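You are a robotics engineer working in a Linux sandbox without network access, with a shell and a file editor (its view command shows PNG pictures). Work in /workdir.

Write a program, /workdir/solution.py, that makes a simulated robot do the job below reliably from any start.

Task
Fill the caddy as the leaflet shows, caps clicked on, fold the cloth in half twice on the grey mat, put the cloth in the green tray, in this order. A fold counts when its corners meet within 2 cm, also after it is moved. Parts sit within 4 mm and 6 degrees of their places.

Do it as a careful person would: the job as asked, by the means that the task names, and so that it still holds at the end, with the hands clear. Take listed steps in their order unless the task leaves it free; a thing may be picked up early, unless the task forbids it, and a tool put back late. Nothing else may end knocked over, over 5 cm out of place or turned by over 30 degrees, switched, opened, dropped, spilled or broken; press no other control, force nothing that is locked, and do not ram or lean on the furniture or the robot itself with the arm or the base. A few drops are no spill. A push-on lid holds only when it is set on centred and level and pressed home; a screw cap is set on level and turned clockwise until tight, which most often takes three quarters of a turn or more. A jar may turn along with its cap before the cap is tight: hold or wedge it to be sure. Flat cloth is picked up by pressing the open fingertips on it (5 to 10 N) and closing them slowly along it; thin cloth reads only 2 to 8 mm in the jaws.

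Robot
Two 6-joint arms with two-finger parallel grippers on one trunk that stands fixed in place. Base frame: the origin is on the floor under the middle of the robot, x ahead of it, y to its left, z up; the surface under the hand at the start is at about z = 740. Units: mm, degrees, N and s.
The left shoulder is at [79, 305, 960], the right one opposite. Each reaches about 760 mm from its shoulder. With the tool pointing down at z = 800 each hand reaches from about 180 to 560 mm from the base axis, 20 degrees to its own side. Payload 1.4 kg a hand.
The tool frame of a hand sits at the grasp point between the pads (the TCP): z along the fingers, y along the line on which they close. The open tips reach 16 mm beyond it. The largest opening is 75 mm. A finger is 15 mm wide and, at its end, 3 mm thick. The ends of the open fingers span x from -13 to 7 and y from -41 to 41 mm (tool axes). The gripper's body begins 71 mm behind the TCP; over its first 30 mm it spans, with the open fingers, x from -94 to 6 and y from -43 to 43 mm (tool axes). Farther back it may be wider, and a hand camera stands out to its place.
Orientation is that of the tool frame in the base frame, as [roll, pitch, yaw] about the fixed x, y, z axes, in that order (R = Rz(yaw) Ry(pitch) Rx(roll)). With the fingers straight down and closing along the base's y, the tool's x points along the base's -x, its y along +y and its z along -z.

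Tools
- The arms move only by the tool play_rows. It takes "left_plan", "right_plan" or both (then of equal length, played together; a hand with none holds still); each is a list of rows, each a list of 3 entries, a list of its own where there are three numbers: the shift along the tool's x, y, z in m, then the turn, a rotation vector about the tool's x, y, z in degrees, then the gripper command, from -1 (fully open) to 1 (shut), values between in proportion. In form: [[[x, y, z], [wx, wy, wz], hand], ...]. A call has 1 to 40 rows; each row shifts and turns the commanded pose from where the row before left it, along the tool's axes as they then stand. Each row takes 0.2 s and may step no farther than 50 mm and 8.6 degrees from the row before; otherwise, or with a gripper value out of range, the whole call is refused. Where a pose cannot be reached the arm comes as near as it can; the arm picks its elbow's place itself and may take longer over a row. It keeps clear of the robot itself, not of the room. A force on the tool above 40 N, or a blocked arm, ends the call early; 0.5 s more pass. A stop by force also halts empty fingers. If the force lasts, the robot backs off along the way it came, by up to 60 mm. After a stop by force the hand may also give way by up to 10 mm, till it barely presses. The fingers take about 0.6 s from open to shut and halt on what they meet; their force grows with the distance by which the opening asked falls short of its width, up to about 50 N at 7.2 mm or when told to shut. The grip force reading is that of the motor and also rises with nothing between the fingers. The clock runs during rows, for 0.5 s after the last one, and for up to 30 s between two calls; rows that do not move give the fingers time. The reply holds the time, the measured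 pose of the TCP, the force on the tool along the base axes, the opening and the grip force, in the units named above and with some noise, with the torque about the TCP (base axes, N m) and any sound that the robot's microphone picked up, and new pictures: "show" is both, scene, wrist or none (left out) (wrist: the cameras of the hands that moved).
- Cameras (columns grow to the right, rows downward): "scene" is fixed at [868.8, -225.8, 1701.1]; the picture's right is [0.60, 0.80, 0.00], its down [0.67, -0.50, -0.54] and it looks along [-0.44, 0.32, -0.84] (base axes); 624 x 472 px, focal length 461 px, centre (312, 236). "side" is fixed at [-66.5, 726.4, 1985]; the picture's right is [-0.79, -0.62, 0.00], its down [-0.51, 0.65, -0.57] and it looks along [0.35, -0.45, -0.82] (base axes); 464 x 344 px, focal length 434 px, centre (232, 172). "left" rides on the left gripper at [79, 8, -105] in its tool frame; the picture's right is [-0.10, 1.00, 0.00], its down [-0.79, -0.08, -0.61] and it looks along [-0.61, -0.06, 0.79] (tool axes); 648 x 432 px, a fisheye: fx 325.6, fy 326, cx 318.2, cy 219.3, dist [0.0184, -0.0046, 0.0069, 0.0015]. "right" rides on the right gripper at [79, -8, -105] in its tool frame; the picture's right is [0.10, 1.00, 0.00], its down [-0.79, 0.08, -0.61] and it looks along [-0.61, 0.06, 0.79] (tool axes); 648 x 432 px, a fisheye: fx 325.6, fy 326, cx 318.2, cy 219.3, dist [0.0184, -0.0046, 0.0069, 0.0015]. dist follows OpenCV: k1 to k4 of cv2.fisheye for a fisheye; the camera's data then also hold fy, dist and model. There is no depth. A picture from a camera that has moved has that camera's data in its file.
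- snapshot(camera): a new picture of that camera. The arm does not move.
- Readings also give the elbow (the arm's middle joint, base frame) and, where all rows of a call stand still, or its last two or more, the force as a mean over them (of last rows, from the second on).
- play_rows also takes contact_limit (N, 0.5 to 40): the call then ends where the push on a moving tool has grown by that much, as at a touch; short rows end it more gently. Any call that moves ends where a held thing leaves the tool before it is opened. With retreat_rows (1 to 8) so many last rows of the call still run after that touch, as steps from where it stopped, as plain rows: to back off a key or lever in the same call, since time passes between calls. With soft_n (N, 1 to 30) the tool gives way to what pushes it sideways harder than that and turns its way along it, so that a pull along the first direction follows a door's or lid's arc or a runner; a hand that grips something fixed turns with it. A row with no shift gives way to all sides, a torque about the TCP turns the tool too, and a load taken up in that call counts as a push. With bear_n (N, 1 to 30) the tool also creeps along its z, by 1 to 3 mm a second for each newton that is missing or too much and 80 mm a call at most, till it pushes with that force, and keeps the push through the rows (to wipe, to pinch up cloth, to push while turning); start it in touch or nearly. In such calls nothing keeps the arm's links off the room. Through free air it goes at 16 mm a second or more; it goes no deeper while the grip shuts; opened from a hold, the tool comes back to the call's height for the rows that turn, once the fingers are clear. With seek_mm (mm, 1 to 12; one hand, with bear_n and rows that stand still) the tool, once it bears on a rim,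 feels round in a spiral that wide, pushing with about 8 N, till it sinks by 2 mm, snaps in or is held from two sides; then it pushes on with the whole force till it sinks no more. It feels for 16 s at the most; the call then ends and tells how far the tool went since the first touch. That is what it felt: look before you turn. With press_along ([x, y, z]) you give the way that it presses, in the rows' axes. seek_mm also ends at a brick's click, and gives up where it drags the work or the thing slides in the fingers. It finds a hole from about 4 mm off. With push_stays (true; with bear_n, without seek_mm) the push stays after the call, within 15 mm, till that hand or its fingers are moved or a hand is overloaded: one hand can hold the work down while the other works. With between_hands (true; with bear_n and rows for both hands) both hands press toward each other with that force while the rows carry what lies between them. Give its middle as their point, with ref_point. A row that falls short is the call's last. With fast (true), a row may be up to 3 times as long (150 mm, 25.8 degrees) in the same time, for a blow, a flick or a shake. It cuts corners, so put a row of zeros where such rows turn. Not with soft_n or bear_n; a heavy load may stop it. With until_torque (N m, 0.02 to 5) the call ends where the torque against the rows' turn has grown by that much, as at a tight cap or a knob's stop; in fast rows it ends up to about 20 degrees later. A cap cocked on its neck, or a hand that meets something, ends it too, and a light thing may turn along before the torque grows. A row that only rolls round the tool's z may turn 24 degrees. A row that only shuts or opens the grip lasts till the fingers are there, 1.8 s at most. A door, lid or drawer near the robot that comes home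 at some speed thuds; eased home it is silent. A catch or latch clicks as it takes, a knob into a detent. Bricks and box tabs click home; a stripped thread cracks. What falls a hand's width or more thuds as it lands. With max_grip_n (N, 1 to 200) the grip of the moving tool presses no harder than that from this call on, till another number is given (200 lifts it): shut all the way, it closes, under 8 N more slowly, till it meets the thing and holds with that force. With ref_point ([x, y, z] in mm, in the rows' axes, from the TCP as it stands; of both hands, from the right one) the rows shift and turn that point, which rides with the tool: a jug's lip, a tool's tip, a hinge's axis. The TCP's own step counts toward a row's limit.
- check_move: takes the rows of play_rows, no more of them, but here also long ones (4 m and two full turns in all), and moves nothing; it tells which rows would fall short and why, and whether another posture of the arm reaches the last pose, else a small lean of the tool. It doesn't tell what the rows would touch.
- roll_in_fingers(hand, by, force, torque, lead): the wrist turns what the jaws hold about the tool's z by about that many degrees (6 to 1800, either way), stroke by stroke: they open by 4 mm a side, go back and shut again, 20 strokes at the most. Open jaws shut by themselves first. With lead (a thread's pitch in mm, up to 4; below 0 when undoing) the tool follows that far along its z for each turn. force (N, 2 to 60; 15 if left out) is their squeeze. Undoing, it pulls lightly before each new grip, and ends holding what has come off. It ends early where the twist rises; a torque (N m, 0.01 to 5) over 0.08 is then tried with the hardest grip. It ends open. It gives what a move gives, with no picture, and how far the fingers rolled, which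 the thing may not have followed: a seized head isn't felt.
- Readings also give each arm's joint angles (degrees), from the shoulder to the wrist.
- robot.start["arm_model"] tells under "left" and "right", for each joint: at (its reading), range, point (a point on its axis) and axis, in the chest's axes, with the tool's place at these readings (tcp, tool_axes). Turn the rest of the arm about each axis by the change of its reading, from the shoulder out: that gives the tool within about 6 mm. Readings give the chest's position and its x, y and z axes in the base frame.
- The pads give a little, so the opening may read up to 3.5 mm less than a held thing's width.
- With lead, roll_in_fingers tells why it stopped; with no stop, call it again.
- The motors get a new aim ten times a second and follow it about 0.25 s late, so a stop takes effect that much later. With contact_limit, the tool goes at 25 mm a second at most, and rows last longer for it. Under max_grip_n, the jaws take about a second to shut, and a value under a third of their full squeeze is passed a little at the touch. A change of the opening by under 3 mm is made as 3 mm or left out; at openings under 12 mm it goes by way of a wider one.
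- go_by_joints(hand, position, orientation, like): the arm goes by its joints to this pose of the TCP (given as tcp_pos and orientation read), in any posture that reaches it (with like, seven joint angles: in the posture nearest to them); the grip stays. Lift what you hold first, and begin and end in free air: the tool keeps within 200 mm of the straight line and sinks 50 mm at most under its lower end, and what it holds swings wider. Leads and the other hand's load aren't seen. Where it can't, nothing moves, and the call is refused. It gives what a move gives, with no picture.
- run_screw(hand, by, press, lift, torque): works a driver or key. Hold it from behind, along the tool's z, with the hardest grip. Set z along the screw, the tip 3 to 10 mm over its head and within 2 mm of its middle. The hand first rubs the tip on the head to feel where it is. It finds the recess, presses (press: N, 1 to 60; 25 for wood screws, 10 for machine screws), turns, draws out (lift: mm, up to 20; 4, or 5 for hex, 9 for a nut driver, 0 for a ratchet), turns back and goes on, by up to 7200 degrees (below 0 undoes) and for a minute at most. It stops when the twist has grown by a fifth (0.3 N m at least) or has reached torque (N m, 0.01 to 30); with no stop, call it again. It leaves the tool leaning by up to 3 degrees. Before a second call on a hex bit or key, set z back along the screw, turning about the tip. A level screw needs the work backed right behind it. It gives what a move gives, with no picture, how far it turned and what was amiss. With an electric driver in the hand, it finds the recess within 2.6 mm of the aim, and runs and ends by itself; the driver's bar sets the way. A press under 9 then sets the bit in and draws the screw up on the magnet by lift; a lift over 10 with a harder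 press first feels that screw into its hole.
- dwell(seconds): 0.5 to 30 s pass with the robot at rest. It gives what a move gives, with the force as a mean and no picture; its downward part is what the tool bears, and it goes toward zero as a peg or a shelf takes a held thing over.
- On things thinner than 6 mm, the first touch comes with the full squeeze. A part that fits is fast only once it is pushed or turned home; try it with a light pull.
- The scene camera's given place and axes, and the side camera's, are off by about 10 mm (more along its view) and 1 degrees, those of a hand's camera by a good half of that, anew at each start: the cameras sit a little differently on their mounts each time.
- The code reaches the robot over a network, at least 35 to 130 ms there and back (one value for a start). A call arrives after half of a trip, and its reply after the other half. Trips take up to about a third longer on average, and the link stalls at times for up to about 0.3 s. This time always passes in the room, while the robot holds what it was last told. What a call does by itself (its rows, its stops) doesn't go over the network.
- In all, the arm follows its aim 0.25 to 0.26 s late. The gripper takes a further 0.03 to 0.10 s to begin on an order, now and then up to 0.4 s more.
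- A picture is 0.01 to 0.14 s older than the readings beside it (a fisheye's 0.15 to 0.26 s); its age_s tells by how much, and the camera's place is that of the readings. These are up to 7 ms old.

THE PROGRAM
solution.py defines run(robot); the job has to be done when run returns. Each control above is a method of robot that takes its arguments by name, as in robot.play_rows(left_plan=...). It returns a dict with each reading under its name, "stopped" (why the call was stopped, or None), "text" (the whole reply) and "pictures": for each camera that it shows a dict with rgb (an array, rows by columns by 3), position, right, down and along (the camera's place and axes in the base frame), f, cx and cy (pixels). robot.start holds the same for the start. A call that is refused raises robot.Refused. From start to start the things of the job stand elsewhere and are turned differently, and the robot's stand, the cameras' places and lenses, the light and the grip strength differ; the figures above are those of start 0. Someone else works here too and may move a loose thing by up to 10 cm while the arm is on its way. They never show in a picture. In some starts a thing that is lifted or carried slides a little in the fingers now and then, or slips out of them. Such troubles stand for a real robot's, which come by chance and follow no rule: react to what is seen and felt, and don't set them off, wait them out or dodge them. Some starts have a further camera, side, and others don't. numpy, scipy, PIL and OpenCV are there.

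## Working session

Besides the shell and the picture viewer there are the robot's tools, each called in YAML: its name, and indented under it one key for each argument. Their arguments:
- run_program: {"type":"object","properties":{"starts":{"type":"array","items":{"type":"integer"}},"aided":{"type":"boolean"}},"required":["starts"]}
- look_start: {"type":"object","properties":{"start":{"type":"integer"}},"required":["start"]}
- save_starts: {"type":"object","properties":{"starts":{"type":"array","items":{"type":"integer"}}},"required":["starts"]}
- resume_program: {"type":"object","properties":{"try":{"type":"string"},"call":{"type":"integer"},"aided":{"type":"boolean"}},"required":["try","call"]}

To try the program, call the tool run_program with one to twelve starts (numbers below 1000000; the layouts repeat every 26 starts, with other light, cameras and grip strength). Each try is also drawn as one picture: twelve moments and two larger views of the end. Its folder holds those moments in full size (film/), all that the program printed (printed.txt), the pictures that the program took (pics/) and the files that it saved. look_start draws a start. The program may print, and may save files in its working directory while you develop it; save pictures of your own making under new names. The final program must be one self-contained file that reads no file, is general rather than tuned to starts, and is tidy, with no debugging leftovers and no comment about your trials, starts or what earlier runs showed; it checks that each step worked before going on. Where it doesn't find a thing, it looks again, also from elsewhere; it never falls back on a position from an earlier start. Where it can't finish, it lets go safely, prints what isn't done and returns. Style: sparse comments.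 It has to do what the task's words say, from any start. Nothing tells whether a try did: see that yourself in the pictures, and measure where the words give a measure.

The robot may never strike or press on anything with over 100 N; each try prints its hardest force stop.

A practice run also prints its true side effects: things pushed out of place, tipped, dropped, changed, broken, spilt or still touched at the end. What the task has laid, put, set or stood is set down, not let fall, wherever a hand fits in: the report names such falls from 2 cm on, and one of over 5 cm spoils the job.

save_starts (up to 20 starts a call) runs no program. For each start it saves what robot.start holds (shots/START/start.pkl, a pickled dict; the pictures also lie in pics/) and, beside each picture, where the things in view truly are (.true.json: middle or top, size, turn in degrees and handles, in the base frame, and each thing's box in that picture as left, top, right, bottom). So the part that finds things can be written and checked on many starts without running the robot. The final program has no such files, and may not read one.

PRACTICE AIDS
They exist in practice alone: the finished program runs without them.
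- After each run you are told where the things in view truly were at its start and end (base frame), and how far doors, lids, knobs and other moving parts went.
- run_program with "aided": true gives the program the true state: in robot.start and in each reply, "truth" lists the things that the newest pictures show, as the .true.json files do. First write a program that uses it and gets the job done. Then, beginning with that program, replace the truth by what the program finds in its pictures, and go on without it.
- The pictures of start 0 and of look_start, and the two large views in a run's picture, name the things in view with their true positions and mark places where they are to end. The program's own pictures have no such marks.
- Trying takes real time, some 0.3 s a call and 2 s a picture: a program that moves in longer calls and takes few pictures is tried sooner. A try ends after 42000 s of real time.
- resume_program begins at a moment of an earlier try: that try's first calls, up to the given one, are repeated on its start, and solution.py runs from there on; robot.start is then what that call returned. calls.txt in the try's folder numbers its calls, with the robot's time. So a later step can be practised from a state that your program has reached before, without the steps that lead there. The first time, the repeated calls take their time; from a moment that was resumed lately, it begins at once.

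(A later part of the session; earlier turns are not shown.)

```bash
cd /workdir && cat src/j_hands.py src/k_caddy.py
```

```text
SIGHT = unit([-.3, 0, .95])
SQUEEZE = {MARKER: 30, CAP: 30, BOTTLE: 20, ERASER: 25, CADDY: 40}
TIPPED = 12.
END_FOR_END = Pose(CAP_LENGTH * UP, rot(1, 180))
ON_TABLE, IN_CADDY, UNMOVED = [6, 6, 1, .4, .4, 6], [1.5, 1.5, 1.5, 1.5, 1.5, 1], [.4, .4, .3, .2, .2, .3]
GRIPPED, SLID, TURNED, ASKEW = [1.5, .7, .6, .5, .8, .5], [5, .7, 5, 2, .3, 2], [4, .7, 2, 1, 5, 1], [5, 1, 5, 5, 5, 3]


class Hands(Planner):
    """Finds, takes and puts down rigid things."""

    def gaze(self, spot, distance=220., skip=(), along_=None, arms=None, near=None, unlike=()):
        """A picture of a spot: from above, or at a slant along a given direction; and not like earlier views."""
        draw = lambda low, high: self.chance.uniform(low, high, 4000)
        for farthest, arm in product((1.7, 2.4), arms or self.arms):
            R = aim(draw(-130, 130), draw(-40, 65), draw(-40, 40))
            rays, far = R @ SIGHT, draw(farthest / 2, farthest)
            eyes = spot - (distance * far)[:, None] * rays
            q = arm.joints(Pose(eyes - R @ arm.mount.p, R))
            angle = 5 * (1 + rays[:, 2]) if along_ is None else 8 * np.abs(np.abs(rays @ along_) - .75)
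            cost = (norm((q - arm.q) * EFFORT) / 70 if near is None else norm((q - near) * EFFORT) / 15) + 2 * far + angle
            cost += sum(8 * np.maximum(1 - norm(rays - unit(spot - view.pose.p)) / .7, 0) for view in unlike)
            good = np.nonzero((arm.slack(q) > 5) & (rays[:, 2] < -.45) & (q[:, 1] > -30))[0]
            good = good[np.argsort(cost[good])][:250]
            if len(good):
                if not self.other(arm).held:
                    self.park(self.other(arm))
                balls = arm.balls(q[good], OPEN, arm.load())
                good = good[(gap(self.obstacles(arm), balls) > 22) & (gap(self.other(arm).solids(), balls, 50) > 40)]
                sights = spot - rays[good, None] * np.arange(25., 300, 5)[:, None]
                cost[good] += np.interp(gap(self.scenery(skip), np.dstack([sights, np.zeros(sights.shape[:2])])), [2, 8, 14, 16], [16, 4, 4, 0])
            if len(good):
                self.travel(arm, q[good[cost[good].argmin()]])
                if not arm.held:
                    arm.grip = -1.
                return self.look(arm)
        raise Stuck('no camera can be brought to look there')

    def blockers(self, thing, view):
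        held = view.arm.held
        return self.scenery([thing]) + ([solid.at(view.tool * view.arm.hold) for solid in held.shape.solids] if held else [])

    def alike(self, thing):
        return [solid for other in self.markers + self.caps if other is not thing and other.colour == thing.colour for solid in other.solids()]

    def refit(self, thing, view, reaches=(14, 8, 4, 2), least=.5, hidden_counts=False):
        """Corrects the pose of a thing from a picture; tells whether it was seen there."""
        measure = lambda spread, reaches: fit(thing.shape, thing.pose, [view], spread, reaches, self.blockers(thing, view), about=thing.middle())
        pose, score = measure(IN_CADDY if thing.base else ON_TABLE, reaches)
        if thing is self.caddy and 0 <= score < .7:
            unmoved, doubt = measure(UNMOVED, (3, 2))
            log('   unmoved? %.2f / %.2f' % (doubt, score), pose.p - thing.pose.p)  # dev
            if doubt > score - .15:
                pose, score = unmoved, max(score, doubt)
        self.note('refit', thing, pose, score)  # dev
        if thing.base and thing.shape is MARKER and norm((pose * Pose(MARKER.middle)).p[:2] - thing.middle()[:2]) > 4.3:
            return False
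        if score > least:
            self.shift(thing, pose)
        return score > least or hidden_counts and score < 0

    def inspect(self, thing, unlike=()):
        return self.gaze(thing.middle(), 200., [thing], thing.pose.R[:, 2] if thing.shape is CAP else None, unlike=unlike)

    def find(self, thing):
        """Looks at a thing where it was last seen; failing that, ever wider around."""
        views, last = [], thing.pose and thing.middle()
        for _ in range(3 * bool(thing.pose)):
            views.append(self.inspect(thing, views))
            if self.refit(thing, views[-1], least=.6):
                return views[-1]
            self.locate(thing, views)
        sweeps = [(self.left, self.on_mat(0, 330), 8, 200), (self.left, self.on_mat(0, 100), 8, 200), (self.right, self.on_mat(0, -250), 8, 200)]
        for sweep in [(view.arm, last, 5, 90) for view in views[:1]] + sweeps[::-1 if thing is self.tray else 1]:
            if self.locate(thing, self.tour(*sweep)) and self.refit(thing, view := self.inspect(thing)):
                return view
        raise Lost(f'the {thing.name} was not found')

    def facing(self, cap, view):
        """Above zero where the cap's pose starts at its open end, which looks dark."""
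        eye = cap.pose.inv().carry(view.pose.p[None])[0]
        end = CAP_LENGTH * (eye[2] > CAP_LENGTH / 2)
        level = lambda points: sample(view.colour, view.pixels(cap.pose.carry(np.array(points, float)))).max(1) + .005
        centre = np.percentile(level(np.concatenate([circle(0, 0, end, radius, 8) for radius in (1.5, 3.5, 5.5)])), 15)
        ring, side = np.median(level(circle(0, 0, end, 8.8))), np.median(level([[*(10 * unit(eye[:2])), z] for z in range(8, 33, 6)]))
        log('   cap end %.2f ring %.2f side %.2f' % (centre, ring, side)); self.crop(view, cap.middle(), 'end')  # dev
        plain = np.clip(abs(unit(eye - end * UP)[2]) * 4 - 1, 0, 1)
        return plain * np.clip(np.log(centre / np.sqrt(ring * side) / .53), -.7, .7) * (1 if end else -1)

    def face_cap(self, cap, view):
        views, vote = [view], self.facing(cap, view)
        while abs(vote) < .3 and len(views) < 3:
            views.append(self.inspect(cap, views))
            vote += self.facing(cap, views[-1]) if self.refit(cap, views[-1]) else 0
        if vote < 0:
            cap.pose = cap.pose * END_FOR_END

    def relax(self, arm):
        self.play({arm: np.linspace(arm.order, arm.q, 4)[1:]})
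        arm.lead[:] = 0

    def take(self, thing, stance):
        arm, planned = stance.arm, thing.pose
        self.park(self.other(arm))
        self.grip(arm, stance.opening, 1)
        self.travel(arm, arm.joints(stance.tool.shifted(stance.way)))
        view = self.look(arm)
        self.crop(view, thing.middle(), 'pre')  # dev
        if not self.refit(thing, view, hidden_counts=True) or norm((thing.pose * planned.inv() * stance.tool).p - stance.tool.p) > 8:
            raise Stuck(f'the {thing.name} has moved')
        tool, way = thing.pose * planned.inv() * stance.tool, unit(stance.way)
        tool = Pose(tool.p, rot(2, bearing((tool.R @ stance.tool.R.T)[:, 0])) @ stance.tool.R)
        self.glide(arm, tool.shifted(22 * way))
        self.settle(arm, (tool * Pose(PAD)).p + 22 * way, PAD, 1.5)
        self.glide(arm, tool, 8)
        self.settle(arm, (tool * Pose(PAD)).p, PAD, 1., 2)
        if norm((arm.tool() * Pose(PAD)).p - (tool * Pose(PAD)).p) > 6:
            self.relax(arm)
            self.glide(arm, arm.tool().shifted(stance.way), 12)
            raise Stuck(f'the fingers met something beside the {thing.name}')
        self.grip(arm, 0, 1, max_grip_n=SQUEEZE[thing.shape])
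        arm.held, arm.hold, arm.grasp, thing.base = thing, stance.hold, stance.hold, None
        log('   gripped', arm.opening, 'of', stance.width, 'miss', (tool.inv() * arm.tool()).p)  # dev
        if not -5 < arm.opening - stance.width < .4 * (stance.opening - stance.width):
            self.let_go(arm, stance.way, stance.opening)
            raise Stuck(f'the {thing.name} was missed')
        self.glide(arm, arm.tool().shifted(35 * UP), 10)

    def slides(self, arm, swings, lengths):
        """Poses into which the held thing may have turned and slid."""
        axis = arm.grasp.R[:, 0 if arm.held.shape is ERASER else 2]
        return [Pose(PAD, rot(1, swing)) * arm.grasp.shifted(length * axis - PAD) for swing in swings for length in lengths]

    def swing(self, arm):
        """By how much the held thing has turned between the fingers, as the other hand's camera sees it; None if it does not."""
        thing, tool, other = arm.held, arm.tool(), self.other(arm)
        try:
            view = self.gaze((tool * arm.hold * Pose(thing.shape.middle)).p, along_=tool.R[:, 1], arms=[other])
        except Stuck:
            return None
        finally:
            self.park(other)
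        measure = lambda start: fit(thing.shape, start, [view], [6, 3, 6, 2, 8, 2], (10, 6, 3, 2), arm.solids() + self.scenery(), tool, PAD)
        hold, score = max(map(measure, self.slides(arm, range(-36, 37, 12), (-10, 0, 10))), key=lambda found: found[1])
        log('   swing %.2f' % score, turn_of(hold.R @ arm.grasp.R.T), 'tilt %.0f true' % np.degrees(np.arccos((tool * hold).R[2, 2])), [t.get('tilt') for k, t in self.robot.truth.items() if 'bottle' in k]); self.crop(view, tool.p, 'swing')  # dev
        return turn_of(hold.R @ arm.grasp.R.T)[1] if score > .5 else None

    def check_hold(self, arm, view, doubtful=False):
        """Measures how the thing lies in the fingers, where it may have slid or turned."""
        thing = arm.held
        if arm.opening < 9:
            raise Slipped(thing.name)

        def measure(start, spread):
            spread, reaches = (ASKEW, (20, 12, 8, 5, 3, 2)) if thing.shape is ERASER else (spread, (8, 5, 3, 2))
            hold, score = fit(thing.shape, start, [view], spread, reaches, frame=view.tool, about=PAD, alike=self.alike(thing))
            return hold, score, score - norm((hold * arm.grasp.inv() * Pose(PAD)).p - PAD) / 80 - norm(turn_of(hold.R @ arm.grasp.R.T)) / 100

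        hold, score, _ = measure(arm.grasp, GRIPPED)
        swing = self.swing(arm) if thing.shape is BOTTLE and (doubtful or score < .65) else None
        turned = swing is not None and abs(swing) > 3
        if turned or 0 <= score < .65:
            swings, spread = ((0, -12, 12, -25, 25), TURNED) if swing is None else ([swing], SLID)
            slid, better, _ = max((measure(start, spread) for start in self.slides(arm, swings, (0, -7, 7, -14, 14))), key=lambda found: found[2])
            log('   slid? %.2f -> %.2f' % (score, better))  # dev
            if turned or better > max(score + .15, .6):
                arm.grasp, arm.hold, hold, score = slid, slid, slid, better
        log('   hold %.2f' % score, (hold * arm.grasp.inv() * Pose(PAD)).p - PAD, turn_of(hold.R @ arm.grasp.R.T), arm.opening)  # dev
        if score > .4:
            arm.hold = hold

    def let_go(self, arm, way, opening):
        thing = arm.held
        self.grip(arm, opening, 3)
        thing.pose, arm.held = arm.tool() * arm.hold, None
        self.glide(arm, arm.tool().shifted(way), 12)

    def align(self, arm, base, target, within):
        """Brings the held thing to a pose that is given relative to a base, watching both; fails if the base has gone."""
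        for _ in range(5):
            view = self.look(arm)
            self.crop(view, (base.pose * target).p, 'put')  # dev
            self.check_hold(arm, view)
            if view.sees((base.pose * target).carry(np.array([[0, 0, -12.]])))[0] and not self.refit(base, view, (8, 4, 2), .35, True):
                return False
            now, goal = arm.tool() * arm.hold, base.pose * target
            miss, skew = goal.p - now.p, norm(turn_of(now.R.T @ goal.R))
            log('   miss', miss, 'skew %.1f' % skew)  # dev
            if skew > 7:
                return False
            if norm(miss[:2]) < 2 * within and abs(miss[2]) < 4 and skew < 2:
                self.settle(arm, goal.p, arm.hold.p, within)
                break
            if skew > 1.5 or norm(miss) > 15:
                self.glide(arm, goal.shifted(2 * UP) * arm.hold.inv(), 10)
            self.settle(arm, goal.p, arm.hold.p, within)
        return True

    def slant(self, arm, entry):
        """The side to which a round thing can best be tipped over its hole, so that one edge of it dips in."""
        sides = rot(2, np.arange(0, 360, 30))[..., 0]
        tools = Pose(entry.p, turn(TIPPED * np.cross(UP, sides)) @ entry.R) * arm.hold.inv()
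        q = np.array([arm.joints(tools.shifted(shift)) for shift in (14 * UP - 4 * sides, 3 * sides - 10 * UP)])
        room = gap(self.surroundings(arm, []), arm.balls(np.nan_to_num(q), arm.opening), 12.).min(0)
        return sides[np.argmax(np.minimum(room, 2 * arm.slack(q).min(0)) - 12 * tools.R[:, 2, 2] + self.chance.uniform(0, 1, len(sides)))]

    def entry(self, arm, seat, goal):
        """The pose from which the held thing is felt into its seat, and the side on which it then touches the wall."""
        shape, side, R = arm.held.shape, 0 * UP, goal.R
        if shape in (MARKER, BOTTLE):
            side = self.slant(arm, goal.shifted(seat.depth * UP))
            R = turn(TIPPED * np.cross(UP, side)) @ R
        if shape is ERASER:
            side = -seat.frame().R[:, 1]
        pose = Pose(goal.p - 3.3 * side, R)
        return pose.shifted((seat.mouth() + 4.5 - shape.bottom(pose)) * UP), side

    def leaving(self, arm, seat):
        options = self.leaves(arm, arm.held, seat, Holds(stack([arm.hold]), [arm.opening + 1], [0]))
        log('   put cost %.0f' % options.cost.min(), self.desc(options.stance(0, options.cost.argmin())))  # dev
        return options.stance(0, options.cost.argmin()) if np.isfinite(options.cost.min()) else None

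    def lower(self, arm, goal, height, leeway=10., shift=0.):
        """Brings the held thing upright to a height over its goal; sideways it stays where it is, within a leeway."""
        off = ((arm.tool() * arm.hold).p + shift - goal.p) * [1, 1, 0]
        self.glide(arm, goal.shifted(off * leeway / max(norm(off), leeway, .01) + height * UP) * arm.hold.inv(), 5, False)
        log('   lowered', (arm.tool() * arm.hold).p - goal.p)  # dev

    def set_down(self, arm, seat):
        """Puts the held thing on the table."""
        thing = arm.held
        self.check_hold(arm, self.look(arm), True)
        raised = (Seat(None, list(seat.poses().shifted(height * UP)), 0, seat.costs) for height in (0, 4, 9, 15))
        stance = next(filter(None, (self.leaving(arm, seat) for seat in raised)), None)
        if not stance:
            raise Stuck(f'the {thing.name} cannot be put down as it is held')
        goal = stance.tool * arm.hold
        self.travel(arm, arm.joints(stance.tool.shifted(28 * UP)))
        self.settle(arm, goal.p + 24 * UP, arm.hold.p, 2, 2)
        self.lower(arm, goal, -2)
        self.relax(arm)
        self.let_go(arm, stance.way, stance.opening + 1)
        thing.pose = goal.shifted((TABLE - thing.shape.bottom(goal)) * UP)

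    def enter(self, arm, seat, side, goal):
        """Feels the held thing into its seat; tells whether it went in."""
        shifts = [-8 * UP, 7 * side - 3 * UP, -5 * UP] if side.any() else [-14 * UP]
        across = np.cross(UP, side) if side.any() else arm.tool().R[:, 1]
        for k, shift in enumerate(shifts + [6 * across - UP, -12 * across - UP, 6 * across - 2 * UP]):
            self.push(arm, shift, arm.hold.p)
            now = arm.tool() * arm.hold
            log('   dip', now.p - goal.p, '%.1f' % (seat.mouth() - arm.held.shape.bottom(now)))  # dev
            if k >= len(shifts) - 1 and arm.held.shape.bottom(now) < seat.mouth() - 5.5:
                break
        else:
            return False
        tipped = arm.held.shape in (MARKER, BOTTLE)
        if tipped:
            self.lower(arm, goal, max(now.p[2] - 4 - goal.p[2], 0), 2.5, -1.5 * side)
        if arm.held.shape is ERASER and k >= len(shifts):
            self.lower(arm, goal, now.p[2] + 1 - goal.p[2], 10, 6 * side)
        for leeway in (2.5 if tipped else 10, 0):
            self.lower(arm, goal, -1, leeway)
            if arm.held.shape is ERASER:
                self.push(arm, 3 * side, arm.hold.p)
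                log('   wall', (arm.tool() * arm.hold).p - goal.p)  # dev
            if (arm.tool() * arm.hold).p[2] < goal.p[2] + 8:
                return True
        return False

    def insert(self, arm, seat):
        """Brings the held thing into a seat in the caddy and lets go of it there."""
        thing, base, sure, stance, misses = arm.held, seat.base, False, None, 0
        for _ in range(6):
            stance = self.leaving(arm, seat) or sure and stance
            if not stance or misses > 1 + (thing.shape is not CAP):
                break
            goal = stance.tool * stance.hold
            entry, side = self.entry(arm, seat, goal)
            place, entry = base.pose.inv() * goal, base.pose.inv() * entry
            hover = lambda: arm.joints((base.pose * entry).shifted(5 * UP) * arm.hold.inv())
            if not sure:
                view = self.gaze([*goal.p[:2], seat.mouth()], 170., [base], arms=[arm], near=hover())
                self.crop(view, base.middle(), 'base')  # dev
                self.check_hold(arm, view, K('doubt', False))
                if not self.refit(base, view):
                    self.find(self.caddy)
                    continue
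            if arm.slack(hover()) < 0:
                continue
            self.travel(arm, hover())
            sure, snaps = self.align(arm, base, entry, .8), self.snaps
            if sure and self.enter(arm, seat, side, base.pose * place):
                self.crop(self.look(arm), goal.p, 'seated')  # dev
                thing.clicked = thing.shape is CAP and self.press(arm, snaps)
                self.relax(arm)
                self.let_go(arm, stance.way, stance.opening + 1)
                if base.base:
                    base.pose = self.seat(base).poses()[0]
                thing.pose, thing.base = base.pose * seat.places[0], base
                return
            misses += sure
            self.relax(arm)
            self.lift(arm, seat.mouth() + 10)
            if sure and thing.shape is BOTTLE:
                self.check_hold(arm, self.look(arm), True)
        raise Stuck(f'the {thing.name} does not go in')

    def lift(self, arm, level):
        """Lifts the held thing straight up till it clears a level."""
        height = level - arm.held.shape.bottom(arm.tool() * arm.hold)
        if height > 1:
            self.nudge(arm, height * UP, arm.hold.p, int(height / 7) + 1)

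    def put(self, arm, seat):
        (self.insert if seat.base else self.set_down)(arm, seat)

    def press(self, arm, snaps):
        """Presses the held cap home, ever harder; tells whether more than so many snaps have been heard."""
        with suppress(Halted):
            self.grip(arm, 0, 1, max_grip_n=200)
            for force in range(6, 34, 3):
                self.play({arm: np.linspace(arm.order, self.bearing_on(arm, -force * UP, arm.hold.p), 4)[1:]})
                log('   press', force, (arm.tool() * arm.hold).p, arm.force, self.snaps - snaps)  # dev
                if self.snaps > snaps:
                    break
        return self.snaps > snaps

    def push(self, arm, shift, point, rows=3):
        """Adds a shift to what the strong joints are told, whatever holds the tool back."""
        change = np.r_[np.linalg.solve(arm.levers(point)[:, :3], shift), 0, 0, 0]
        lead = np.where(np.abs(change) > .025, np.sign(change), arm.lead)
        start, arm.lead = arm.order + STICTION * (lead - arm.lead), lead
        self.play({arm: start + np.outer(np.arange(1, rows + 1) / rows, change)})
class Filler(Hands):
    """Fills the caddy: markers, then caps, then eraser and bottle."""

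    def sequence(self):
        far = lambda thing: -norm((self.caddy.pose * Pose(HOLES[thing.colour])).p - SHOULDER['left'])
        return sorted(self.markers, key=far) + sorted(self.caps, key=far) + [self.eraser, self.bottle]

    @contextmanager
    def foreseen(self, things):
        """The table as it will be when these things are in their seats; their present places count as taken."""
        poses, fixtures = [thing.pose for thing in things], self.fixtures
        self.fixtures = fixtures + [solid for thing in things for solid in thing.solids()]
        for thing in things:
            thing.pose = self.seat(thing).poses()[0]
        try:
            yield
        finally:
            self.fixtures = fixtures
            for thing, pose in zip(things, poses):
                thing.pose = pose

    def taking(self, thing):
        return min([(options.cost[:, 0] + options.holds.cost).min() for options in self.takes(thing)] + [HOPELESS])

    def seating(self, thing):
        with self.foreseen(self.markers + self.caps):
            holds = HOLDS[thing.shape]
            return min((self.leaves(self.left, thing, self.seat(thing), holds).cost.min(1) + holds.cost).min(), HOPELESS)

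    def better_stands(self, home):
        """Better places for the empty caddy, close to its own, if it bars a thing or a seat; otherwise None."""
        tests = [(self.taking, thing) for thing in self.sequence() if thing.pose] + [(self.seating, self.eraser)]
        tests = [(test, thing) for test, thing in tests if test(thing) > 38]
        if not tests:
            return None
        solids, stand = self.fixtures[1:] + self.scenery([self.caddy]), self.caddy.pose
        present, better = sum(test(thing) for test, thing in tests), []
        for shift, yaw in product([0 * UP] + [30 * heading(way) for way in range(0, 360, 60)], (0, -20, 20)):
            self.caddy.pose = home.shifted(shift) * flat(0, 0, 0, yaw)
            balls = carry_balls(self.caddy.pose, CADDY.balls)
            if gap(solids, balls) > 6 and (carry_balls(self.mat.inv(), balls)[:, 1] - balls[:, 3]).min() > MAT_HALF - 15:
                cost = norm(shift) / 8 + abs(yaw) / 5 + sum(test(thing) for test, thing in tests)
                better += [(self.caddy.pose, cost)] * bool(cost < present - 10)
        self.caddy.pose = stand
        log('stand', [thing.name for _, thing in tests], round(present), np.array([cost for _, cost in better]))  # dev
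        return Seat(None, [pose for pose, _ in better], 0, np.array([cost for _, cost in better])) if better else None

    def clearing_ahead(self, thing):
        """A place for a thing that the markers, once they stand, would bar; otherwise None."""
        now, sequence = self.taking(thing), self.sequence()
        with self.foreseen(sequence[:sequence.index(thing)]):
            return self.clearings(thing, self.seat(thing)) if self.taking(thing) > max(now + 4, 18) else None

    def spot(self, thing):
        view = self.find(thing)
        if thing.shape is CAP:
            self.face_cap(thing, view)

    def rescue(self):
        """After a step that failed: lifts the hands clear, and puts down what they still hold."""
        for arm in self.arms:
            for attempt in range(3):
                with suppress(Stuck):
                    thing = arm.held
                    if thing:
                        self.grip(arm, 0, 2)
                    if thing and arm.opening < 9:
                        thing.pose, arm.held = arm.tool() * arm.hold, None
                        thing.pose.p[2] = TABLE + 10
                    if arm.tool().p[2] < TABLE + 190:
                        with suppress(Stuck):
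                            self.glide(arm, arm.tool().shifted(40 * UP), 10)
                    if arm.held:
                        self.put(arm, self.clearings(thing, self.seat(thing) if thing.shape in RESTS else None))
                    break

    def bring(self, thing, where):
        """Moves a thing that is in the way to the place that a function names, if it names one."""
        for attempt in range(3):
            try:
                if not (thing.pose and where()):
                    return
                log('BRING', thing.name, self.robot.n)  # dev
                self.spot(thing)
                seat = where()
                stance = seat and self.choose(thing, self.takes(thing), seat)[1]
                if stance:
                    self.take(thing, stance)
                    self.put(stance.arm, seat)
                    self.find(thing)
                return
            except Stuck as trouble:
                log('   STUCK', trouble, self.robot.n)  # dev
                self.rescue()

    def sits(self, thing, view):
        """Tells whether a picture shows a thing in its seat; notes its pose if it has stuck at a slant."""
        seats, leaning = self.seat(thing).poses()[::6], thing.shape is ERASER
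        seats = seats * flat(0, 0, 0, 180 * (thing.pose.R[:, 0] @ seats.R[0, :, 0] < 0))
        tilt, spread = lambda pose: np.degrees(norm(pose.R[:2, 2])), [2, 2, 3, 7, 7, 3] if leaning else [3] * 6
        measure = lambda seat: fit(thing.shape, seat, [view], spread, (10, 6, 3, 2), self.blockers(thing, view), about=thing.middle())
        pose, score = max(map(measure, seats), key=lambda found: found[1] + .03 * (tilt(found[0]) > 12))
        miss = (pose * Pose(thing.shape.middle)).p - (seats[0] * Pose(thing.shape.middle)).p
        self.note('seated? %s tilt %.1f' % (miss, tilt(pose)), thing, pose, score)  # dev
        if leaning and score > .8:
            thing.pose = pose
        near = norm(miss[:2]) < 6.5 and -6 < miss[2] < 0 if thing.shape is CAP else norm(miss - 3 * leaning * UP) < 4.5
        return score > (.8 if leaning else .45) and tilt(pose) < 4.5 + 3 * leaning and near

    def seated(self, thing):
        views = []
        for _ in range(3):
            views.append(self.gaze(thing.middle(), 190., [thing], UP, unlike=views))
            self.crop(views[-1], thing.middle(), 'check')  # dev
            if not self.refit(self.caddy, views[-1], least=.4, hidden_counts=True):
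                self.find(self.caddy)
            elif self.sits(thing, views[-1]):
                return True
        return False

    def place(self, thing):
        for attempt in range(9):
            log(thing.name, attempt, self.robot.n)  # dev
            try:
                if thing.clicked or thing.base and self.seated(thing):
                    return
                if any(arm.held for arm in self.arms):
                    raise Stuck('a hand is not free')
                self.spot(thing)
                goal = self.seat(thing)
                stance, seat = self.plan(thing, goal)
                log('   take', self.desc(stance), 'cost %.0f' % self.plan_cost, seat is goal)  # dev
                self.take(thing, stance)
                self.put(stance.arm, seat)
            except Stuck as trouble:
                log('   STUCK', trouble, self.robot.n)  # dev
                thing.failures += 1 + 2 * isinstance(trouble, Lost)
                self.rescue()
                if thing.failures > 5:
                    break
        raise Stuck(f'the {thing.name} is not in its place')

    def make_room(self):
        """Sees to it that all things stay within reach while the caddy fills; twice, as one may be moved meanwhile."""
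        for thing in [thing for thing in self.sequence() if not thing.pose]:
            with suppress(Stuck):
                self.find(thing)
        self.find(self.caddy)
        for home in [self.caddy.pose] * 2:
            self.bring(self.caddy, lambda: self.better_stands(home))
            for thing in self.caps + [self.eraser, self.bottle]:
                self.bring(thing, lambda: self.clearing_ahead(thing))

    def fill(self):
        self.make_room()
        for thing in self.sequence() + [self.eraser]:
            self.place(thing)
            self.mark(thing.name)  # dev
```

```bash
cd /workdir && ./lg.sh 166_start78 '^eraser 0' 70 | cut -c1-200; echo ======; ./lg.sh 166_start78 '^black marker 0' 60 | cut -c1-160
```

```text
eraser 0 492; refit eraser 1.00 moved [-0.9 -0.1 -0.4] err [-0.7 1.2 0.2] tilt 0; take left tilt 48 q5 -33 q6 39 cost 24 True; refit eraser 1.00 moved [2.8 -0.4 0.8] err [2 0.7 1] tilt 0; gripped 44.4
======
black marker 0 167; refit black marker 0.93 moved [-0.2 -0.2 0.7] err [0.2 0.4 0.7] tilt 90; take left tilt 6 q5 4 q6 17 cost 12 True; refit black marker 0.88 m
```

```bash
cd /workdir && ./lg.sh 166_start78 '^eraser 0' 70 | cut -c1-3500; echo ======; ./lg.sh 166_start78 '^black marker 0' 70 | cut -c1-3500
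```

```text
eraser 0 492; refit eraser 1.00 moved [-0.9 -0.1 -0.4] err [-0.7 1.2 0.2] tilt 0; take left tilt 48 q5 -33 q6 39 cost 24 True; refit eraser 1.00 moved [2.8 -0.4 0.8] err [2 0.7 1] tilt 0; gripped 44.4 of 44.5 miss [1.3 0.4 0.2]; put cost 19 left tilt 48 q5 49 q6 -77; slid? 0.49 -> 1.00; hold 1.00 [0 0 -0] [0 0 0] 44.4; refit caddy 0.80 moved [-0.6 -0.3 -0.2] err [0.2 -0.4 0.6] tilt 1; hold 0.98 [-0.5 0.4 -0] [-0.2 -13.9 -0.1] 44.4; unmoved? 0.55 / 0.68 [-3.4 -4 -0.3]; refit caddy 0.68 moved [-0.7 0.1 0] err [-0.5 -0.2 0.7] tilt 1; miss [-2 -2 -16.5] skew 13.8; put cost 16 left tilt 49 q5 51 q6 -77; slid? 0.37 -> 0.73; hold 0.73 [0 0 -0] [0 0 0] 44.4; unmoved? 0.66 / 0.70 [-1.6 -1.6 1.1]; refit caddy 0.70 moved [-0.1 -0.2 0.1] err [-0.6 -0.4 0.8] tilt 1; slid? 0.49 -> 0.74; hold 0.74 [0 0 -0] [0 0 0] 44.4; refit caddy 0.77 moved [0.1 -1.2 -0.2] err [-0.5 -1.6 0.6] tilt 1; miss [-4.6 5 -9.7] skew 6.3; hold 0.95 [-0.5 0.2 1.8] [-6.6 3.4 -2.7] 44.4; unmoved? 0.52 / 0.67 [-4.1 0.9 0.3]; refit caddy 0.67 moved [-0.1 0.6 -0.1] err [-0.6 -1 -0.5] tilt 2; miss [2.7 -0.4 0.6] skew 7.7; put cost inf left tilt 49 q5 49 q6 -74; STUCK the eraser does not go in 522; hold 0.98 [-1.6 0.3 4.3] [-5.6 2.9 -2.1] 44.4; put cost 24 left tilt 49 q5 -44 q6 64; lowered [1.9 0.8 4];eraser 1 533; refit eraser 0.97 moved [-0.8 1.9 -0.3] err [-0.3 0.4 0.2] tilt 0; take left tilt 54 q5 -48 q6 58 cost 21 True; refit eraser 1.00 moved [0.4 0.8 0.7] err [0 1.2 0.8] tilt 0; gripped 44.4 of 44.5 miss [1.9 0.6 1.5]; put cost 14 left tilt 54 q5 55 q6 -68; hold 0.98 [-0.4 -0.1 1.7] [0.1 0.1 0.1] 44.4; unmoved? 0.56 / 0.68 [0.2 2.3 0.2]; refit caddy 0.68 moved [0.1 1.1 0.5] err [-0.5 0.1 1] tilt 1; hold 0.80 [-0.5 -0.4 1.9] [0.8 -0 0.1] 44.4; refit caddy 0.86 moved [0.1 -0.5 -0.5] err [-0.4 -0.4 0.5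] tilt 1; miss [-0.3 -2.5 -2.9] skew 0.6; hold 0.76 [-4.1 -0.6 -1.6] [1.5 -6.2 -0.1] 44.4; refit caddy 0.82 moved [-0.3 -0.1 0] err [-0.6 -0.5 0.5] tilt 1; miss [-3.1 -1 -4.5] skew 6.3; hold 0.94 [-0.3 0.1 1.7] [0.2 0.1 0] 44.4; refit caddy 0.89 moved [0.1 0.5 0.2] err [-0.6 0 0.7] tilt 1; miss [3.9 1.9 5] skew 6.5; hold 0.76 [-3.5 -0.4 -1.3] [1.1 -5.4 0.1] 44.4; refit caddy 0.83 moved [-0.1 -0.3 -0.1] err [-0.7 -0.3 0.6] tilt 1; miss [-5.9 -0.5 -4.6] skew 5.6; hold 1.00 [-0.4 0.1 1.8] [0.1 -0 -0.1] 44.4; refit caddy 0.89 moved [0.4 -0.1 -0.1] err [-0.3 -0.3 0.6] tilt 1; miss [2 1.5 3.2] skew 5.7; dip [-3.1 1.4 4.5] 4.1; dip [-0.3 -0.9 -1.2] 10.0; dip [-0.8 -0.6 -3.5] 12.3; lowered [-0.9 -0 -2.9]; wall [-0.1 -0.9 -2.3]; STUCK a straight move is out of reach 581;eraser 2 582; refit eraser 0.09 moved [-4.3 -3.1 -0.1] err [-1.7 -4 10.8] tilt 1; refit eraser 0.34 moved [-2.5 2.7 -0.8] err [0.1 1.9 10] tilt 1; refit eraser 0.11 moved [-11.1 -8.8 -1.1] err [-8.5 -9.7 9.8] tilt 1; STUCK the eraser was not found 648;eraser 3 648; refit eraser 0.09 moved [-4.7 -2.3 -0.1] err [-2.1 -3.2 10.8] tilt 1; refit eraser 0.62 moved [-11.1 -4.2 -1.5] err [-8.6 -5.1 9.4] tilt 1; STUCK no hand can bring the eraser to its place 653;STUCK the eraser is not in its place fill place;
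======
black marker 0 167; refit black marker 0.93 moved [-0.2 -0.2 0.7] err [0.2 0.4 0.7] tilt 90; take left tilt 6 q5 4 q6 17 cost 12 True; refit black marker 0.88 moved [-0.2 -0.4 -0.1] err [0 -0 0.6] tilt 90; gripped 13.6 of 14.0 miss [-0.9 0.9 -1.6]; put cost 4 left tilt 84 q5 64 q6 -16; hold 0.86 [-0 0.2 -0.1] [-0 0 0.1] 13.3; refit caddy 0.94 moved [0.6 -0.4 -0.1] err [0.4 -0.1 1.3] tilt 1; hold 0.89 [-0 0.2 -0.1] [0 0 -0] 13.3; miss [2.5 0.7 -2.9] skew 0.2; hold 0.89 [-0 0.2 -0.1] [0 0 0] 13.3; miss [0.7 -0.6 0.7] skew 0.4; dip [2.2 -3.2 40.7] 1.1; dip [5.5 1.1 40.5] 1.3; dip [7.7 1.8 40.1] 1.7; dip [6.5 1.9 39.7] 2.1; dip [11.1 4.6 39.1] 2.6; dip [10.7 4.8 39.2] 2.5; put cost 4 left tilt 84 q5 64 q6 -16; hold 0.85 [-1.4 0 -0.3] [0 0.3 -0.2] 13.3; miss [-1.4 -0.2 -9.2] skew 0.1; hold 0.78 [-1.4 0.1 -0.2] [0 0.3 -0.2] 13.3; miss [0.7 0.3 1.1] skew 1.2; dip [-0.5 -1 41.1] 0.9; dip [3.9 -0.2 40.2] 1.8; dip [5.9 2.1 39.5] 2.4; dip [7.8 6.4 39] 3.0; dip [5.8 2.4 38.5] 3.5; dip [6.8 5.1 37.7] 4.3; put cost 4 left tilt 84 q5 64 q6 -15; hold 0.88 [-2.2 -0.1 -0.4] [0 0.5 -0.2] 13.3; miss [0.5 -0.6 -5.7] skew 0.3; hold 0.88 [-2.2 -0.1 -0.4] [0 0.5 -0.2] 13.3; miss [-0.1 -1 -1.1] skew 0.5; dip [1.3 -3.4 40.9] 0.9; dip [5 1.9 39.5] 2.3; dip [6.2 3.3 37.6] 4.2; dip [2.6 2.8 37.1] 4.8; dip [8.4 5.7 36.4] 5.4; dip [7 5.6 36.1] 5.7; lowered [6.1 4.1 39.3]; lowered [16.6 10.1 36.6]; lowered [16.8 9.9 36.3]; put cost 4 left tilt 84 q5 65 q6 -15; STUCK the black marker does not go in 234; slid? 0.43 -> 0.84; hold 0.84 [0 -0 0] [0 0 0] 13.6; put cost 24 left tilt 1 q5 2 q6 78; lowered [1.2 0.2 1.1];black marker 1 244; refit black marker 0.92 moved [3.8 5.1 1.1] err [1.4 -0.1 0.6] tilt 90; take left tilt 42 q5 44 q6 -103 cost 15 True; refit black marker 0.82 moved [-1.4 -0.7 -0.3] err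 [-0 -0.8 0.3] tilt 90; gripped 17.0 of 18.0 miss [-0.3 0.3 -0.6]; put cost 5 left tilt 48 q5 49 q6 96; slid? 0.51 -> 0.52; hold 0.51 [0.3 -0 -0.1] [-0 0.1 -0] 17.0; refit caddy 0.94 moved [0.2 0.7 -0.6] err [0.6 0.6 0.6] tilt 1; slid? 0.59 -> 0.61; hold 0.59 [0.2 -0.1 0.1] [-0 0.4 -0] 17.0; refit caddy 0.98 moved [-0.6 -0.4 -0.1] err [0 0.2 0.5] tilt 1; miss [-0.6 0.3 -4.8] skew 0.1; slid? 0.57 -> 0.80; hold 0.80 [0 -0 -0] [0 0 0] 17.0; refit caddy 0.96 moved [0.4 -0.2 0.3] err [0.5 -0 0.8] tilt 1; miss [-4.9 -9 9.2] skew 10.2; put cost 4 left tilt 37 q5 38 q6 85; slid? 0.60 -> 0.72; hold 0.60 [-0.2 -0.2 -0.1] [0.2 -0.9 0.1] 17.0; refit caddy 0.94 moved [-0.1 -0.3 -0.4] err [0.3 -0.3 0.4] tilt 1; hold 0.73 [0.1 0 0] [0.3 -0.7 0.3] 17.0;
```

```bash
cd /workdir && cat t120.py; python3 t120.py 166_start78 178 200 "black marker" | cut -c1-170; ls runs/166_start78/c_* | sed 's/.*\///' | tr '\n' ' ' | cut -c1-1200; cat src/g_motion.py
```

```text
from off import *
run,lo,hi=sys.argv[1],int(sys.argv[2]),int(sys.argv[3]);name=sys.argv[4] if len(sys.argv)>4 else 'board eraser'
T={}
for n,k,a,r in load(f'runs/{run}/log.pkl'):
    new=False
    for t in r.get('truth') or []:
        T[t['name']]=t; new|=t['name']==name
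    if lo<=n<=hi:
        c=T['marker caddy'];P=flat(*c['centre'][:2],740,c['yaw']).inv();t=T[name]
        print(n,k[:5],'*' if new else ' ',(P.carry(np.array([t['centre']],float))[0]-POCKET).round(1),t.get('tilt'),round(t['yaw']-c['yaw']),'tcp',P.carry(np.array([r['left_tcp_pos']],float))[0].round(0),r['left_grip_width'],np.round(r['left_ft_force']),r.get('stopped') or '')
178 play_ * [-43.7  93.4  85. ] 103 98 tcp [-118.   64.   92.] 13.3 [ 2.  0. -0.] 
179 play_ * [-44.6  92.9  85. ] 103 98 tcp [-118.   64.   92.] 13.3 [ 2. -0. -1.] 
180 play_ * [-29.4  55.7 115. ] 13 -105 tcp [-62.  43. 168.] 13.3 [ 1. -0.  3.] 
181 play_ * [-29.4  55.7 115. ] 13 -105 tcp [-62.  43. 168.] 13.3 [-0.  0.  2.] 
182 play_ * [-29.3  53.5 112. ] 13 -105 tcp [-59.  41. 164.] 13.3 [-2. -0. -0.] 
183 play_ * [-28.4  51.7 114. ] 13 -105 tcp [-59.  41. 167.] 13.3 [-0. -1. -1.] 
184 play_ * [-28.   55.3 111. ] 12 -105 tcp [-58.  44. 163.] 13.3 [ 3. -1. -0.] 
185 play_ * [-28.4  54.  112. ] 13 -105 tcp [-60.  42. 164.] 13.3 [-1.  0. -1.] 
186 play_ * [-28.4  54.  112. ] 13 -105 tcp [-60.  42. 164.] 13.3 [-1.  0.  0.] 
187 play_ * [-28.4  54.  112. ] 13 -105 tcp [-60.  41. 165.] 13.3 [-2. -0.  1.] 
188 play_ * [-27.9  50.8 107. ] 12 -105 tcp [-59.  38. 160.] 13.3 [ 1. -0. -2.] 
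189 play_ * [-23.   50.1 107. ] 13 -105 tcp [-52.  39. 159.] 13.3 [-2.  0.  1.] 
190 play_ * [-21.6  49.6 107. ] 14 -105 tcp [-51.  37. 159.] 13.3 [-2.  1.  0.] 
191 play_ * [-22.5  51.4 106. ] 14 -104 tcp [-54.  39. 158.] 13.3 [ 2. -1.  2.] 
192 play_ * [-19.8  48.4 107. ] 15 -105 tcp [-48.  35. 158.] 13.3 [-4.  1.  4.] 
193 play_ * [-20.3  49.2 107. ] 16 -105 tcp [-50.  36. 158.] 13.3 [ 1. -0. -0.] 
194 play_ * [-20.3  49.2 107. ] 16 -104 tcp [-47.  37. 159.] 13.3 [-1.  1. -2.] 
195 play_ * [-20.7  47.9 120. ] 16 -105 tcp [-49.  36. 172.] 13.3 [ 1. -1. -2.] 
196 play_ * [-33.9  40.8 121. ] 16 -108 tcp [-68.  15. 173.] 13.3 [ 1.  0. -1.] 
197 play_ * [-33.9  40.8 121. ] 16 -108 tcp [-68.  15. 173.] 13.3 [-1.  2.  0.] 
198 play_ * [-33.9  40.8 110. ] 17 -108 tcp [-68.  14. 162.] 13.3 [-2.  2.  0.] 
199 play_ * [-33.9  40.8 110. ] 17 -108 tcp [-68.  14. 162.] 13.3 [ 1.  0. -1.] 
200 play_ * [-36.2  40.8 110. ] 17 -108 tcp [-69.  14. 162.] 13.3 [ 0.  0. -3.] 
c_085_pre.jpg c_091_base.jpg c_093_put.jpg c_096_put.jpg c_102_seated.jpg c_107_check.jpg c_112_pre.jpg c_118_base.jpg c_120_put.jpg c_122_put.jpg c_128_seated.jpg c_133_check.jpg c_138_pre.jpg c_146_base.jpg c_148_put.jpg c_153_put.jpg c_155_put.jpg c_162_seated.jpg c_167_check.jpg c_172_pre.jpg c_179_base.jpg c_181_put.jpg c_186_put.jpg c_197_put.jpg c_201_put.jpg c_215_put.jpg c_219_put.jpg c_249_pre.jpg c_258_base.jpg c_260_put.jpg c_263_put.jpg c_267_base.jpg c_269_put.jpg c_274_put.jpg c_280_put.jpg c_292_put.jpg c_295_put.jpg c_307_put.jpg c_310_put.jpg c_334_pre.jpg c_344_base.jpg c_346_put.jpg c_348_put.jpg c_350_put.jpg c_356_seated.jpg c_361_check.jpg c_364_end.jpg c_367_pre.jpg c_373_base.jpg c_375_put.jpg c_379_put.jpg c_382_seated.jpg c_392_end.jpg c_395_pre.jpg c_401_base.jpg c_403_put.jpg c_407_seated.jpg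 c_416_end.jpg c_419_pre.jpg c_427_base.jpg c_429_put.jpg c_431_put.jpg c_435_seated.jpg c_446_end.jpg c_449_pre.jpg c_465_end.jpg c_468_pre.jpg c_474_base.jpg c_476_put.jpg c_481_put.jpg c_484_seated.jpg c_497_pre.jpg c_506_base.jpg c_508_put.jpg c_512_base.jpg c_514_put.jpg c_520_put.jpg c_538_pre.jpg c_545_base.jpg c_547_put.jpg c_552_put.jpg c_556_put.jpg c_562_
PARK = {'left': np.array([10., -28., 98., 85., 0., 0.]), 'right': np.array([-25., -28., 98., 85., 0., 0.])}
EFFORT = np.array([1.5, 1.5, 1., .7, .7, .4])
ROBOT = [box(-100, 170, -430, 430, 785, 860), rod(860, 1800, 50)] + [rod(-100, 40, 62).at(Pose(p)) for p in SHOULDER.values()]


def jaw(width):
    return float(np.clip(1 - 2 * width / OPEN, -1, 1))


def resample(values, times):
    return np.stack([np.interp(times, np.arange(len(values)), column) for column in np.transpose(values)], -1)


class Motion:
    """Moves the arms among the obstacles."""

    def __init__(self, robot):
        self.robot = robot
        self.left, self.right = self.arms = [Arm(side, robot.start) for side in ('left', 'right')]
        self.fixtures, self.things = [], []
        self.chance = np.random.default_rng(1)
        self.snaps = 0

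    def other(self, arm):
        return self.right if arm is self.left else self.left

    def scenery(self, skip=()):
        return [solid for thing in self.things if thing not in skip and all(thing is not arm.held for arm in self.arms)
                for solid in thing.solids()]

    def obstacles(self, arm, skip=()):
        return self.fixtures + [solid.at(arm.base) for solid in ROBOT] + self.scenery(skip)

    def play(self, orders, grips=None, **options):
        """Sends each arm its motor orders, cut into rows that the robot accepts."""
        if not all(np.isfinite(o).all() for o in orders.values()):
            raise Stuck('a pose is out of reach')
        orders = {arm: np.clip(o, Q_LOW + .3, Q_HIGH - .3) for arm, o in orders.items()}
        sizes = [np.maximum(norm(shift) / 42, norm(swing) / 7.5) for shift, swing in (arm.steps(o) for arm, o in orders.items())]
        times = np.concatenate([k + np.arange(1, n + 1) / n for k, n in enumerate(np.max(sizes, 0).astype(int) + 1)])
        rows = {arm: resample(np.c_[np.r_[[arm.order], o], np.r_[arm.grip, [arm.grip] * len(o) if grips is None else grips]], times)
                for arm, o in orders.items()}
        for part in np.array_split(np.arange(len(times)), (len(times) + 39) // 40):
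            plans = {arm.side + '_plan': arm.rows(r[part, :6], r[part, 6]) for arm, r in rows.items()}
            try:
                reply = self.robot.play_rows(**plans, **options)
            except self.robot.Refused as refusal:
                raise Stuck(str(refusal))
            self.snaps += any(line.startswith('heard') and ('snap' in line or 'click' in line) for line in reply['text'].splitlines())
            for arm, r in rows.items():
                arm.order, arm.grip = r[part[-1], :6], r[part[-1], 6]
                arm.read(reply)
            if reply['stopped'] or 'fell short' in reply['text'] or 'out of reach' in reply['text']:
                for arm in rows:
                    arm.order = arm.q.copy()
                raise (Slipped if 'held thing' in reply['text'] else Halted)(reply['stopped'] or 'a pose was out of reach')
        return reply

    def follow(self, paths, free=True):
        """Takes the arms along paths of joint angles; in free air, what they miss corrects the next orders."""
        self.play({arm: arm.orders(path) for arm, path in paths.items()})
        for arm, path in paths.items():
            if free and arm.force[2] < 6:
                arm.order = arm.order + .4 * np.clip(arm.q - path[-1], -1.5, 1.5)

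    def glide(self, arm, goal, step=20., free=True):
        path = arm.line(goal, step)
        if arm.slack(path).min() < -1:
            raise Stuck('a straight move is out of reach')
        self.follow({arm: path}, free)

    def nudge(self, arm, shift, point=(0., 0., 0.), rows=1, free=True):
        """Shifts a point of the tool a little, by the three strong joints, which move more finely than the wrist."""
        change = np.linalg.solve(arm.levers(point)[:, :3], shift)
        moved = np.r_[np.abs(change) > .025, [False] * 3]
        path = arm.q + np.outer(np.arange(1, rows + 1) / rows, np.r_[change, 0, 0, 0] * moved)
        self.play({arm: np.where(moved, arm.orders(path), arm.order)})
        if free and arm.force[2] < 6:
            arm.order = arm.order + .5 * moved * np.clip(arm.q - path[-1], -1, 1)

    def settle(self, arm, target, point=(0., 0., 0.), within=.7, tries=4):
        for _ in range(tries):
            miss = target - (arm.tool() * Pose(point)).p
            if norm(miss * [1, 1, .5]) < within:
                break
            self.nudge(arm, miss, point, int(norm(miss) / 10) + 1)

    def grip(self, arm, width, rows=4, **options):
        for _ in range(3):
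            with suppress(Halted):
                return self.play({arm: [arm.order] * rows}, [jaw(width)] * rows, **options)
        raise Stuck('the fingers do not move')

    def bearing_on(self, arm, force, point):
        """Motor orders with which a point of the tool pushes with a force on what it touches."""
        give = np.degrees(force @ arm.levers(point)) / STIFFNESS
        arm.lead = np.sign(give)
        return arm.q + give + STICTION * np.tanh(give / .3)

    def look(self, arm):
        reply = self.play({arm: [arm.order]}, show='wrist')
        return View(arm, reply['pictures'][arm.side]['rgb'])

    def route(self, arm, goal, margin=25.):
        """Joint angles to pass on a free way to the goal."""
        solids, load = self.obstacles(arm) + self.other(arm).solids(), arm.load()
        ends = np.array([arm.q, goal])
        tools = arm.tool(ends)
        near = gap(solids, arm.balls(ends, arm.opening, load), margin)
        if near[1] < -8:
            raise Stuck('something is in the way of the arm')

        def clear(q):
            way = norm(arm.tool(q).p[:, None] - tools.p)
            need = np.minimum((near + .2 * way).min(1), margin) - 2
            return (gap(solids, arm.balls(q, arm.opening, load), margin) >= need) & (arm.slack(q) >= min(0, arm.slack(ends).min()))

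        nodes = [ends - [0, lift, 0, 0, 0, 0] for lift in (5, 10, 17, 25, 35)]
        nodes += [arm.joints(tools.shifted(way * d)) for d in (30, 70, 130) for way in (UP, -tools.R[..., 2], UP - tools.R[..., 2])]
        nodes += [np.c_[ends[:, 0], [PARK[arm.side][1:]] * 2]]
        nodes += [ends - [0, 12, 0, 0, 0, 0] + self.chance.normal(0, 12, (2, 6)) / EFFORT for _ in range(20)]
        nodes = np.concatenate(nodes)
        nodes = nodes[arm.slack(nodes) > 0]
        nodes = np.r_[ends, nodes[clear(nodes)]]
        cost, passed = norm((nodes[:, None] - nodes) * EFFORT) + 4, set()
        while True:
            length, before = sparse.csgraph.dijkstra(cost, False, 1, True)
            if np.isinf(length[0]):
                raise Stuck('there is no free way for the arm')
            way = [0]
            while way[-1] != 1:
                way.append(before[way[-1]])
            for a, b in zip(way, way[1:]):
                if (a, b) not in passed and not clear(np.linspace(nodes[a], nodes[b], int(cost[a, b] / 1.5) + 2)).all():
                    cost[a, b] = cost[b, a] = 0
                    break
                passed.add((a, b))
            else:
                return nodes[way[1:]]

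    def travel(self, arm, goal):
        if np.abs(goal - arm.q).max() > 1:
            self.follow({arm: arm.sweep(self.route(arm, goal))})

    def park(self, arm):
        self.travel(arm, PARK[arm.side])
```

```bash
cd /workdir && cat src/b_shapes.py | sed -n 45,109p; grep -n "HOLES\|POCKET" src/*.py | head; cat mk.py; python3 mk.py 166_start78 black 183 232 | cut -c1-150; ./cv.sh 4 '166_start78/c_1[789]*' 
```

```text
    def __init__(self, pose, half, round_=False, pad=0.):
        self.pose, self.half, self.round, self.pad = pose, np.array(half, float), round_, pad

    def at(self, pose):
        return Solid(pose * self.pose, self.half, self.round, self.pad)

    def bottom(self):
        x, y, z = np.abs(self.pose.R[2]) * self.half
        return self.pose.p[2] - z - (np.hypot(x, y) if self.round else x + y)

    def distance(self, points):
        d = np.abs((points - self.pose.p) @ self.pose.R)
        if self.round:
            a, b = np.hypot(d[..., 0], d[..., 1]) - self.half[0], d[..., 2] - self.half[2]
            return np.hypot(np.maximum(a, 0), np.maximum(b, 0)) + np.minimum(np.maximum(a, b), 0)
        d -= self.half
        return norm(np.maximum(d, 0)) + np.minimum(d.max(-1), 0)


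def box(x0, x1, y0, y1, z0, z1):
    low, high = np.array([x0, y0, z0], float), np.array([x1, y1, z1], float)
    return Solid(Pose((low + high) / 2), (high - low) / 2)


def rod(z0, z1, radius):
    return Solid(Pose([0, 0, (z0 + z1) / 2]), [radius, radius, (z1 - z0) / 2], True)


def gap(solids, balls, cap=30.):
    """Least distance, up to cap, from balls (..., n, 4: centre and radius) to solids."""
    points = balls.reshape(-1, 4)
    least, (x, y, z, radius) = np.full(len(points), cap), np.ascontiguousarray(points.T)
    for solid in solids:
        reach, near = np.abs(solid.pose.R) @ solid.half + solid.pad + cap, np.arange(len(points))
        for axis, values in ((2, z), (0, x), (1, y)):
            near = near[np.abs(values[near] - solid.pose.p[axis]) < reach[axis] + radius[near]]
        least[near] = np.minimum(least[near], solid.distance(points[near, :3]) - solid.pad - radius[near])
    return least.reshape(balls.shape[:-1]).min(-1)


def along(corners, step, closed=True):
    """Points at most step apart along a polygon."""
    corners = np.asarray(corners, float)
    ends = np.roll(corners, -1, 0) if closed else corners[1:]
    return np.concatenate([np.linspace(a, b, int(norm(b - a) / step) + 1, endpoint=False) for a, b in zip(corners, ends)])


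def finger_points(opening, sign, step):
    rim = along(FINGER, step)
    plate = np.r_[rim, [[0, 0], [-8, -12], [-8, -30], [-25, -30], [-8, -50], [-35, -50], [-60, -55]]]
    thick = np.interp(plate[:, 1], [-57, -5, 16], [27, 6, 2.8])
    return np.concatenate([np.c_[plate[:, 0], sign * (opening / 2 + t), plate[:, 1]] for t in (0 * thick, thick)])


def hand_balls(side, opening):
    fingers = np.concatenate([finger_points(opening, sign, 9) for sign in (-1, 1)])
    body = [[x, y, -86, 17] for x in (-80, -56, -32, -8) for y in (-30, 0, 30)]
    camera = [[*(MOUNT[side][0] - [x, 0, 0]), r] for x, r in ((0, 18), (25, 10), (45, 10), (65, 10))]
    return np.r_[np.c_[fingers, np.zeros(len(fingers))], body, camera, [[-44, 0, -125, 44]]]


def carry_balls(pose, balls):
    centres = pose.carry(balls[:, :3])
    return np.concatenate([centres, np.broadcast_to(balls[:, 3:], centres.shape[:-1] + (1,))], -1)
src/f_things.py:3:HOLES = {ink: np.array([-66. + 44 * k, 30., 46.]) for k, ink in enumerate(INKS)}
src/f_things.py:5:POCKET, RING = np.array([-27., -20., FLOOR]), np.array([61., -20., FLOOR])
src/f_things.py:75:CADDY = Shape(painted(np.concatenate([rim(circle(*hole, 9.5, 16), 9) for hole in HOLES.values()] + [
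src/f_things.py:186:    hole = lambda ink: lambda x, y: share(np.hypot(x - HOLES[ink][0], y) < 8) / 4
src/i_plan.py:189:            return Seat(self.caddy, [Pose(HOLES[thing.colour] - HOLE_DEPTH * UP)], HOLE_DEPTH)
src/i_plan.py:195:        return Seat(self.caddy, [Pose(POCKET + (height + 22 * np.sin(np.radians(lean))) * UP, rot(0, lean))
src/k_caddy.py:5:        far = lambda thing: -norm((self.caddy.pose * Pose(HOLES[thing.colour])).p - SHOULDER['left'])
# mk.py RUN ink lo hi : true foot of a marker against its hole
from off import *
run,ink,lo,hi=sys.argv[1],sys.argv[2],int(sys.argv[3]),int(sys.argv[4]);b=bench(run,'survey');T={}
for n,_,kw,r in load(f'runs/{run}/log.pkl'):
    for t in r.get('truth') or []: T[t['name']]=t
    if lo<=n<=hi:
        c=T['marker caddy'];h=(flat(*c['centre'][:2],740,c['yaw'])*Pose(HOLES[ink])).p;m=T[ink+' marker']
        print(n,(np.array(m['centre'])-h-64*UP).round(),m['tilt'],np.round(r['left_ft_force']),end='; ')
183 [ 3. 10.  8.] 13 [-0. -1. -1.]; 184 [ 0. 12.  5.] 12 [ 3. -1. -0.]; 185 [ 1. 11.  6.] 13 [-1.  0. -1.]; 186 [ 1. 11.  6.] 13 [-1.  0.  0.]; 187 [ 
```

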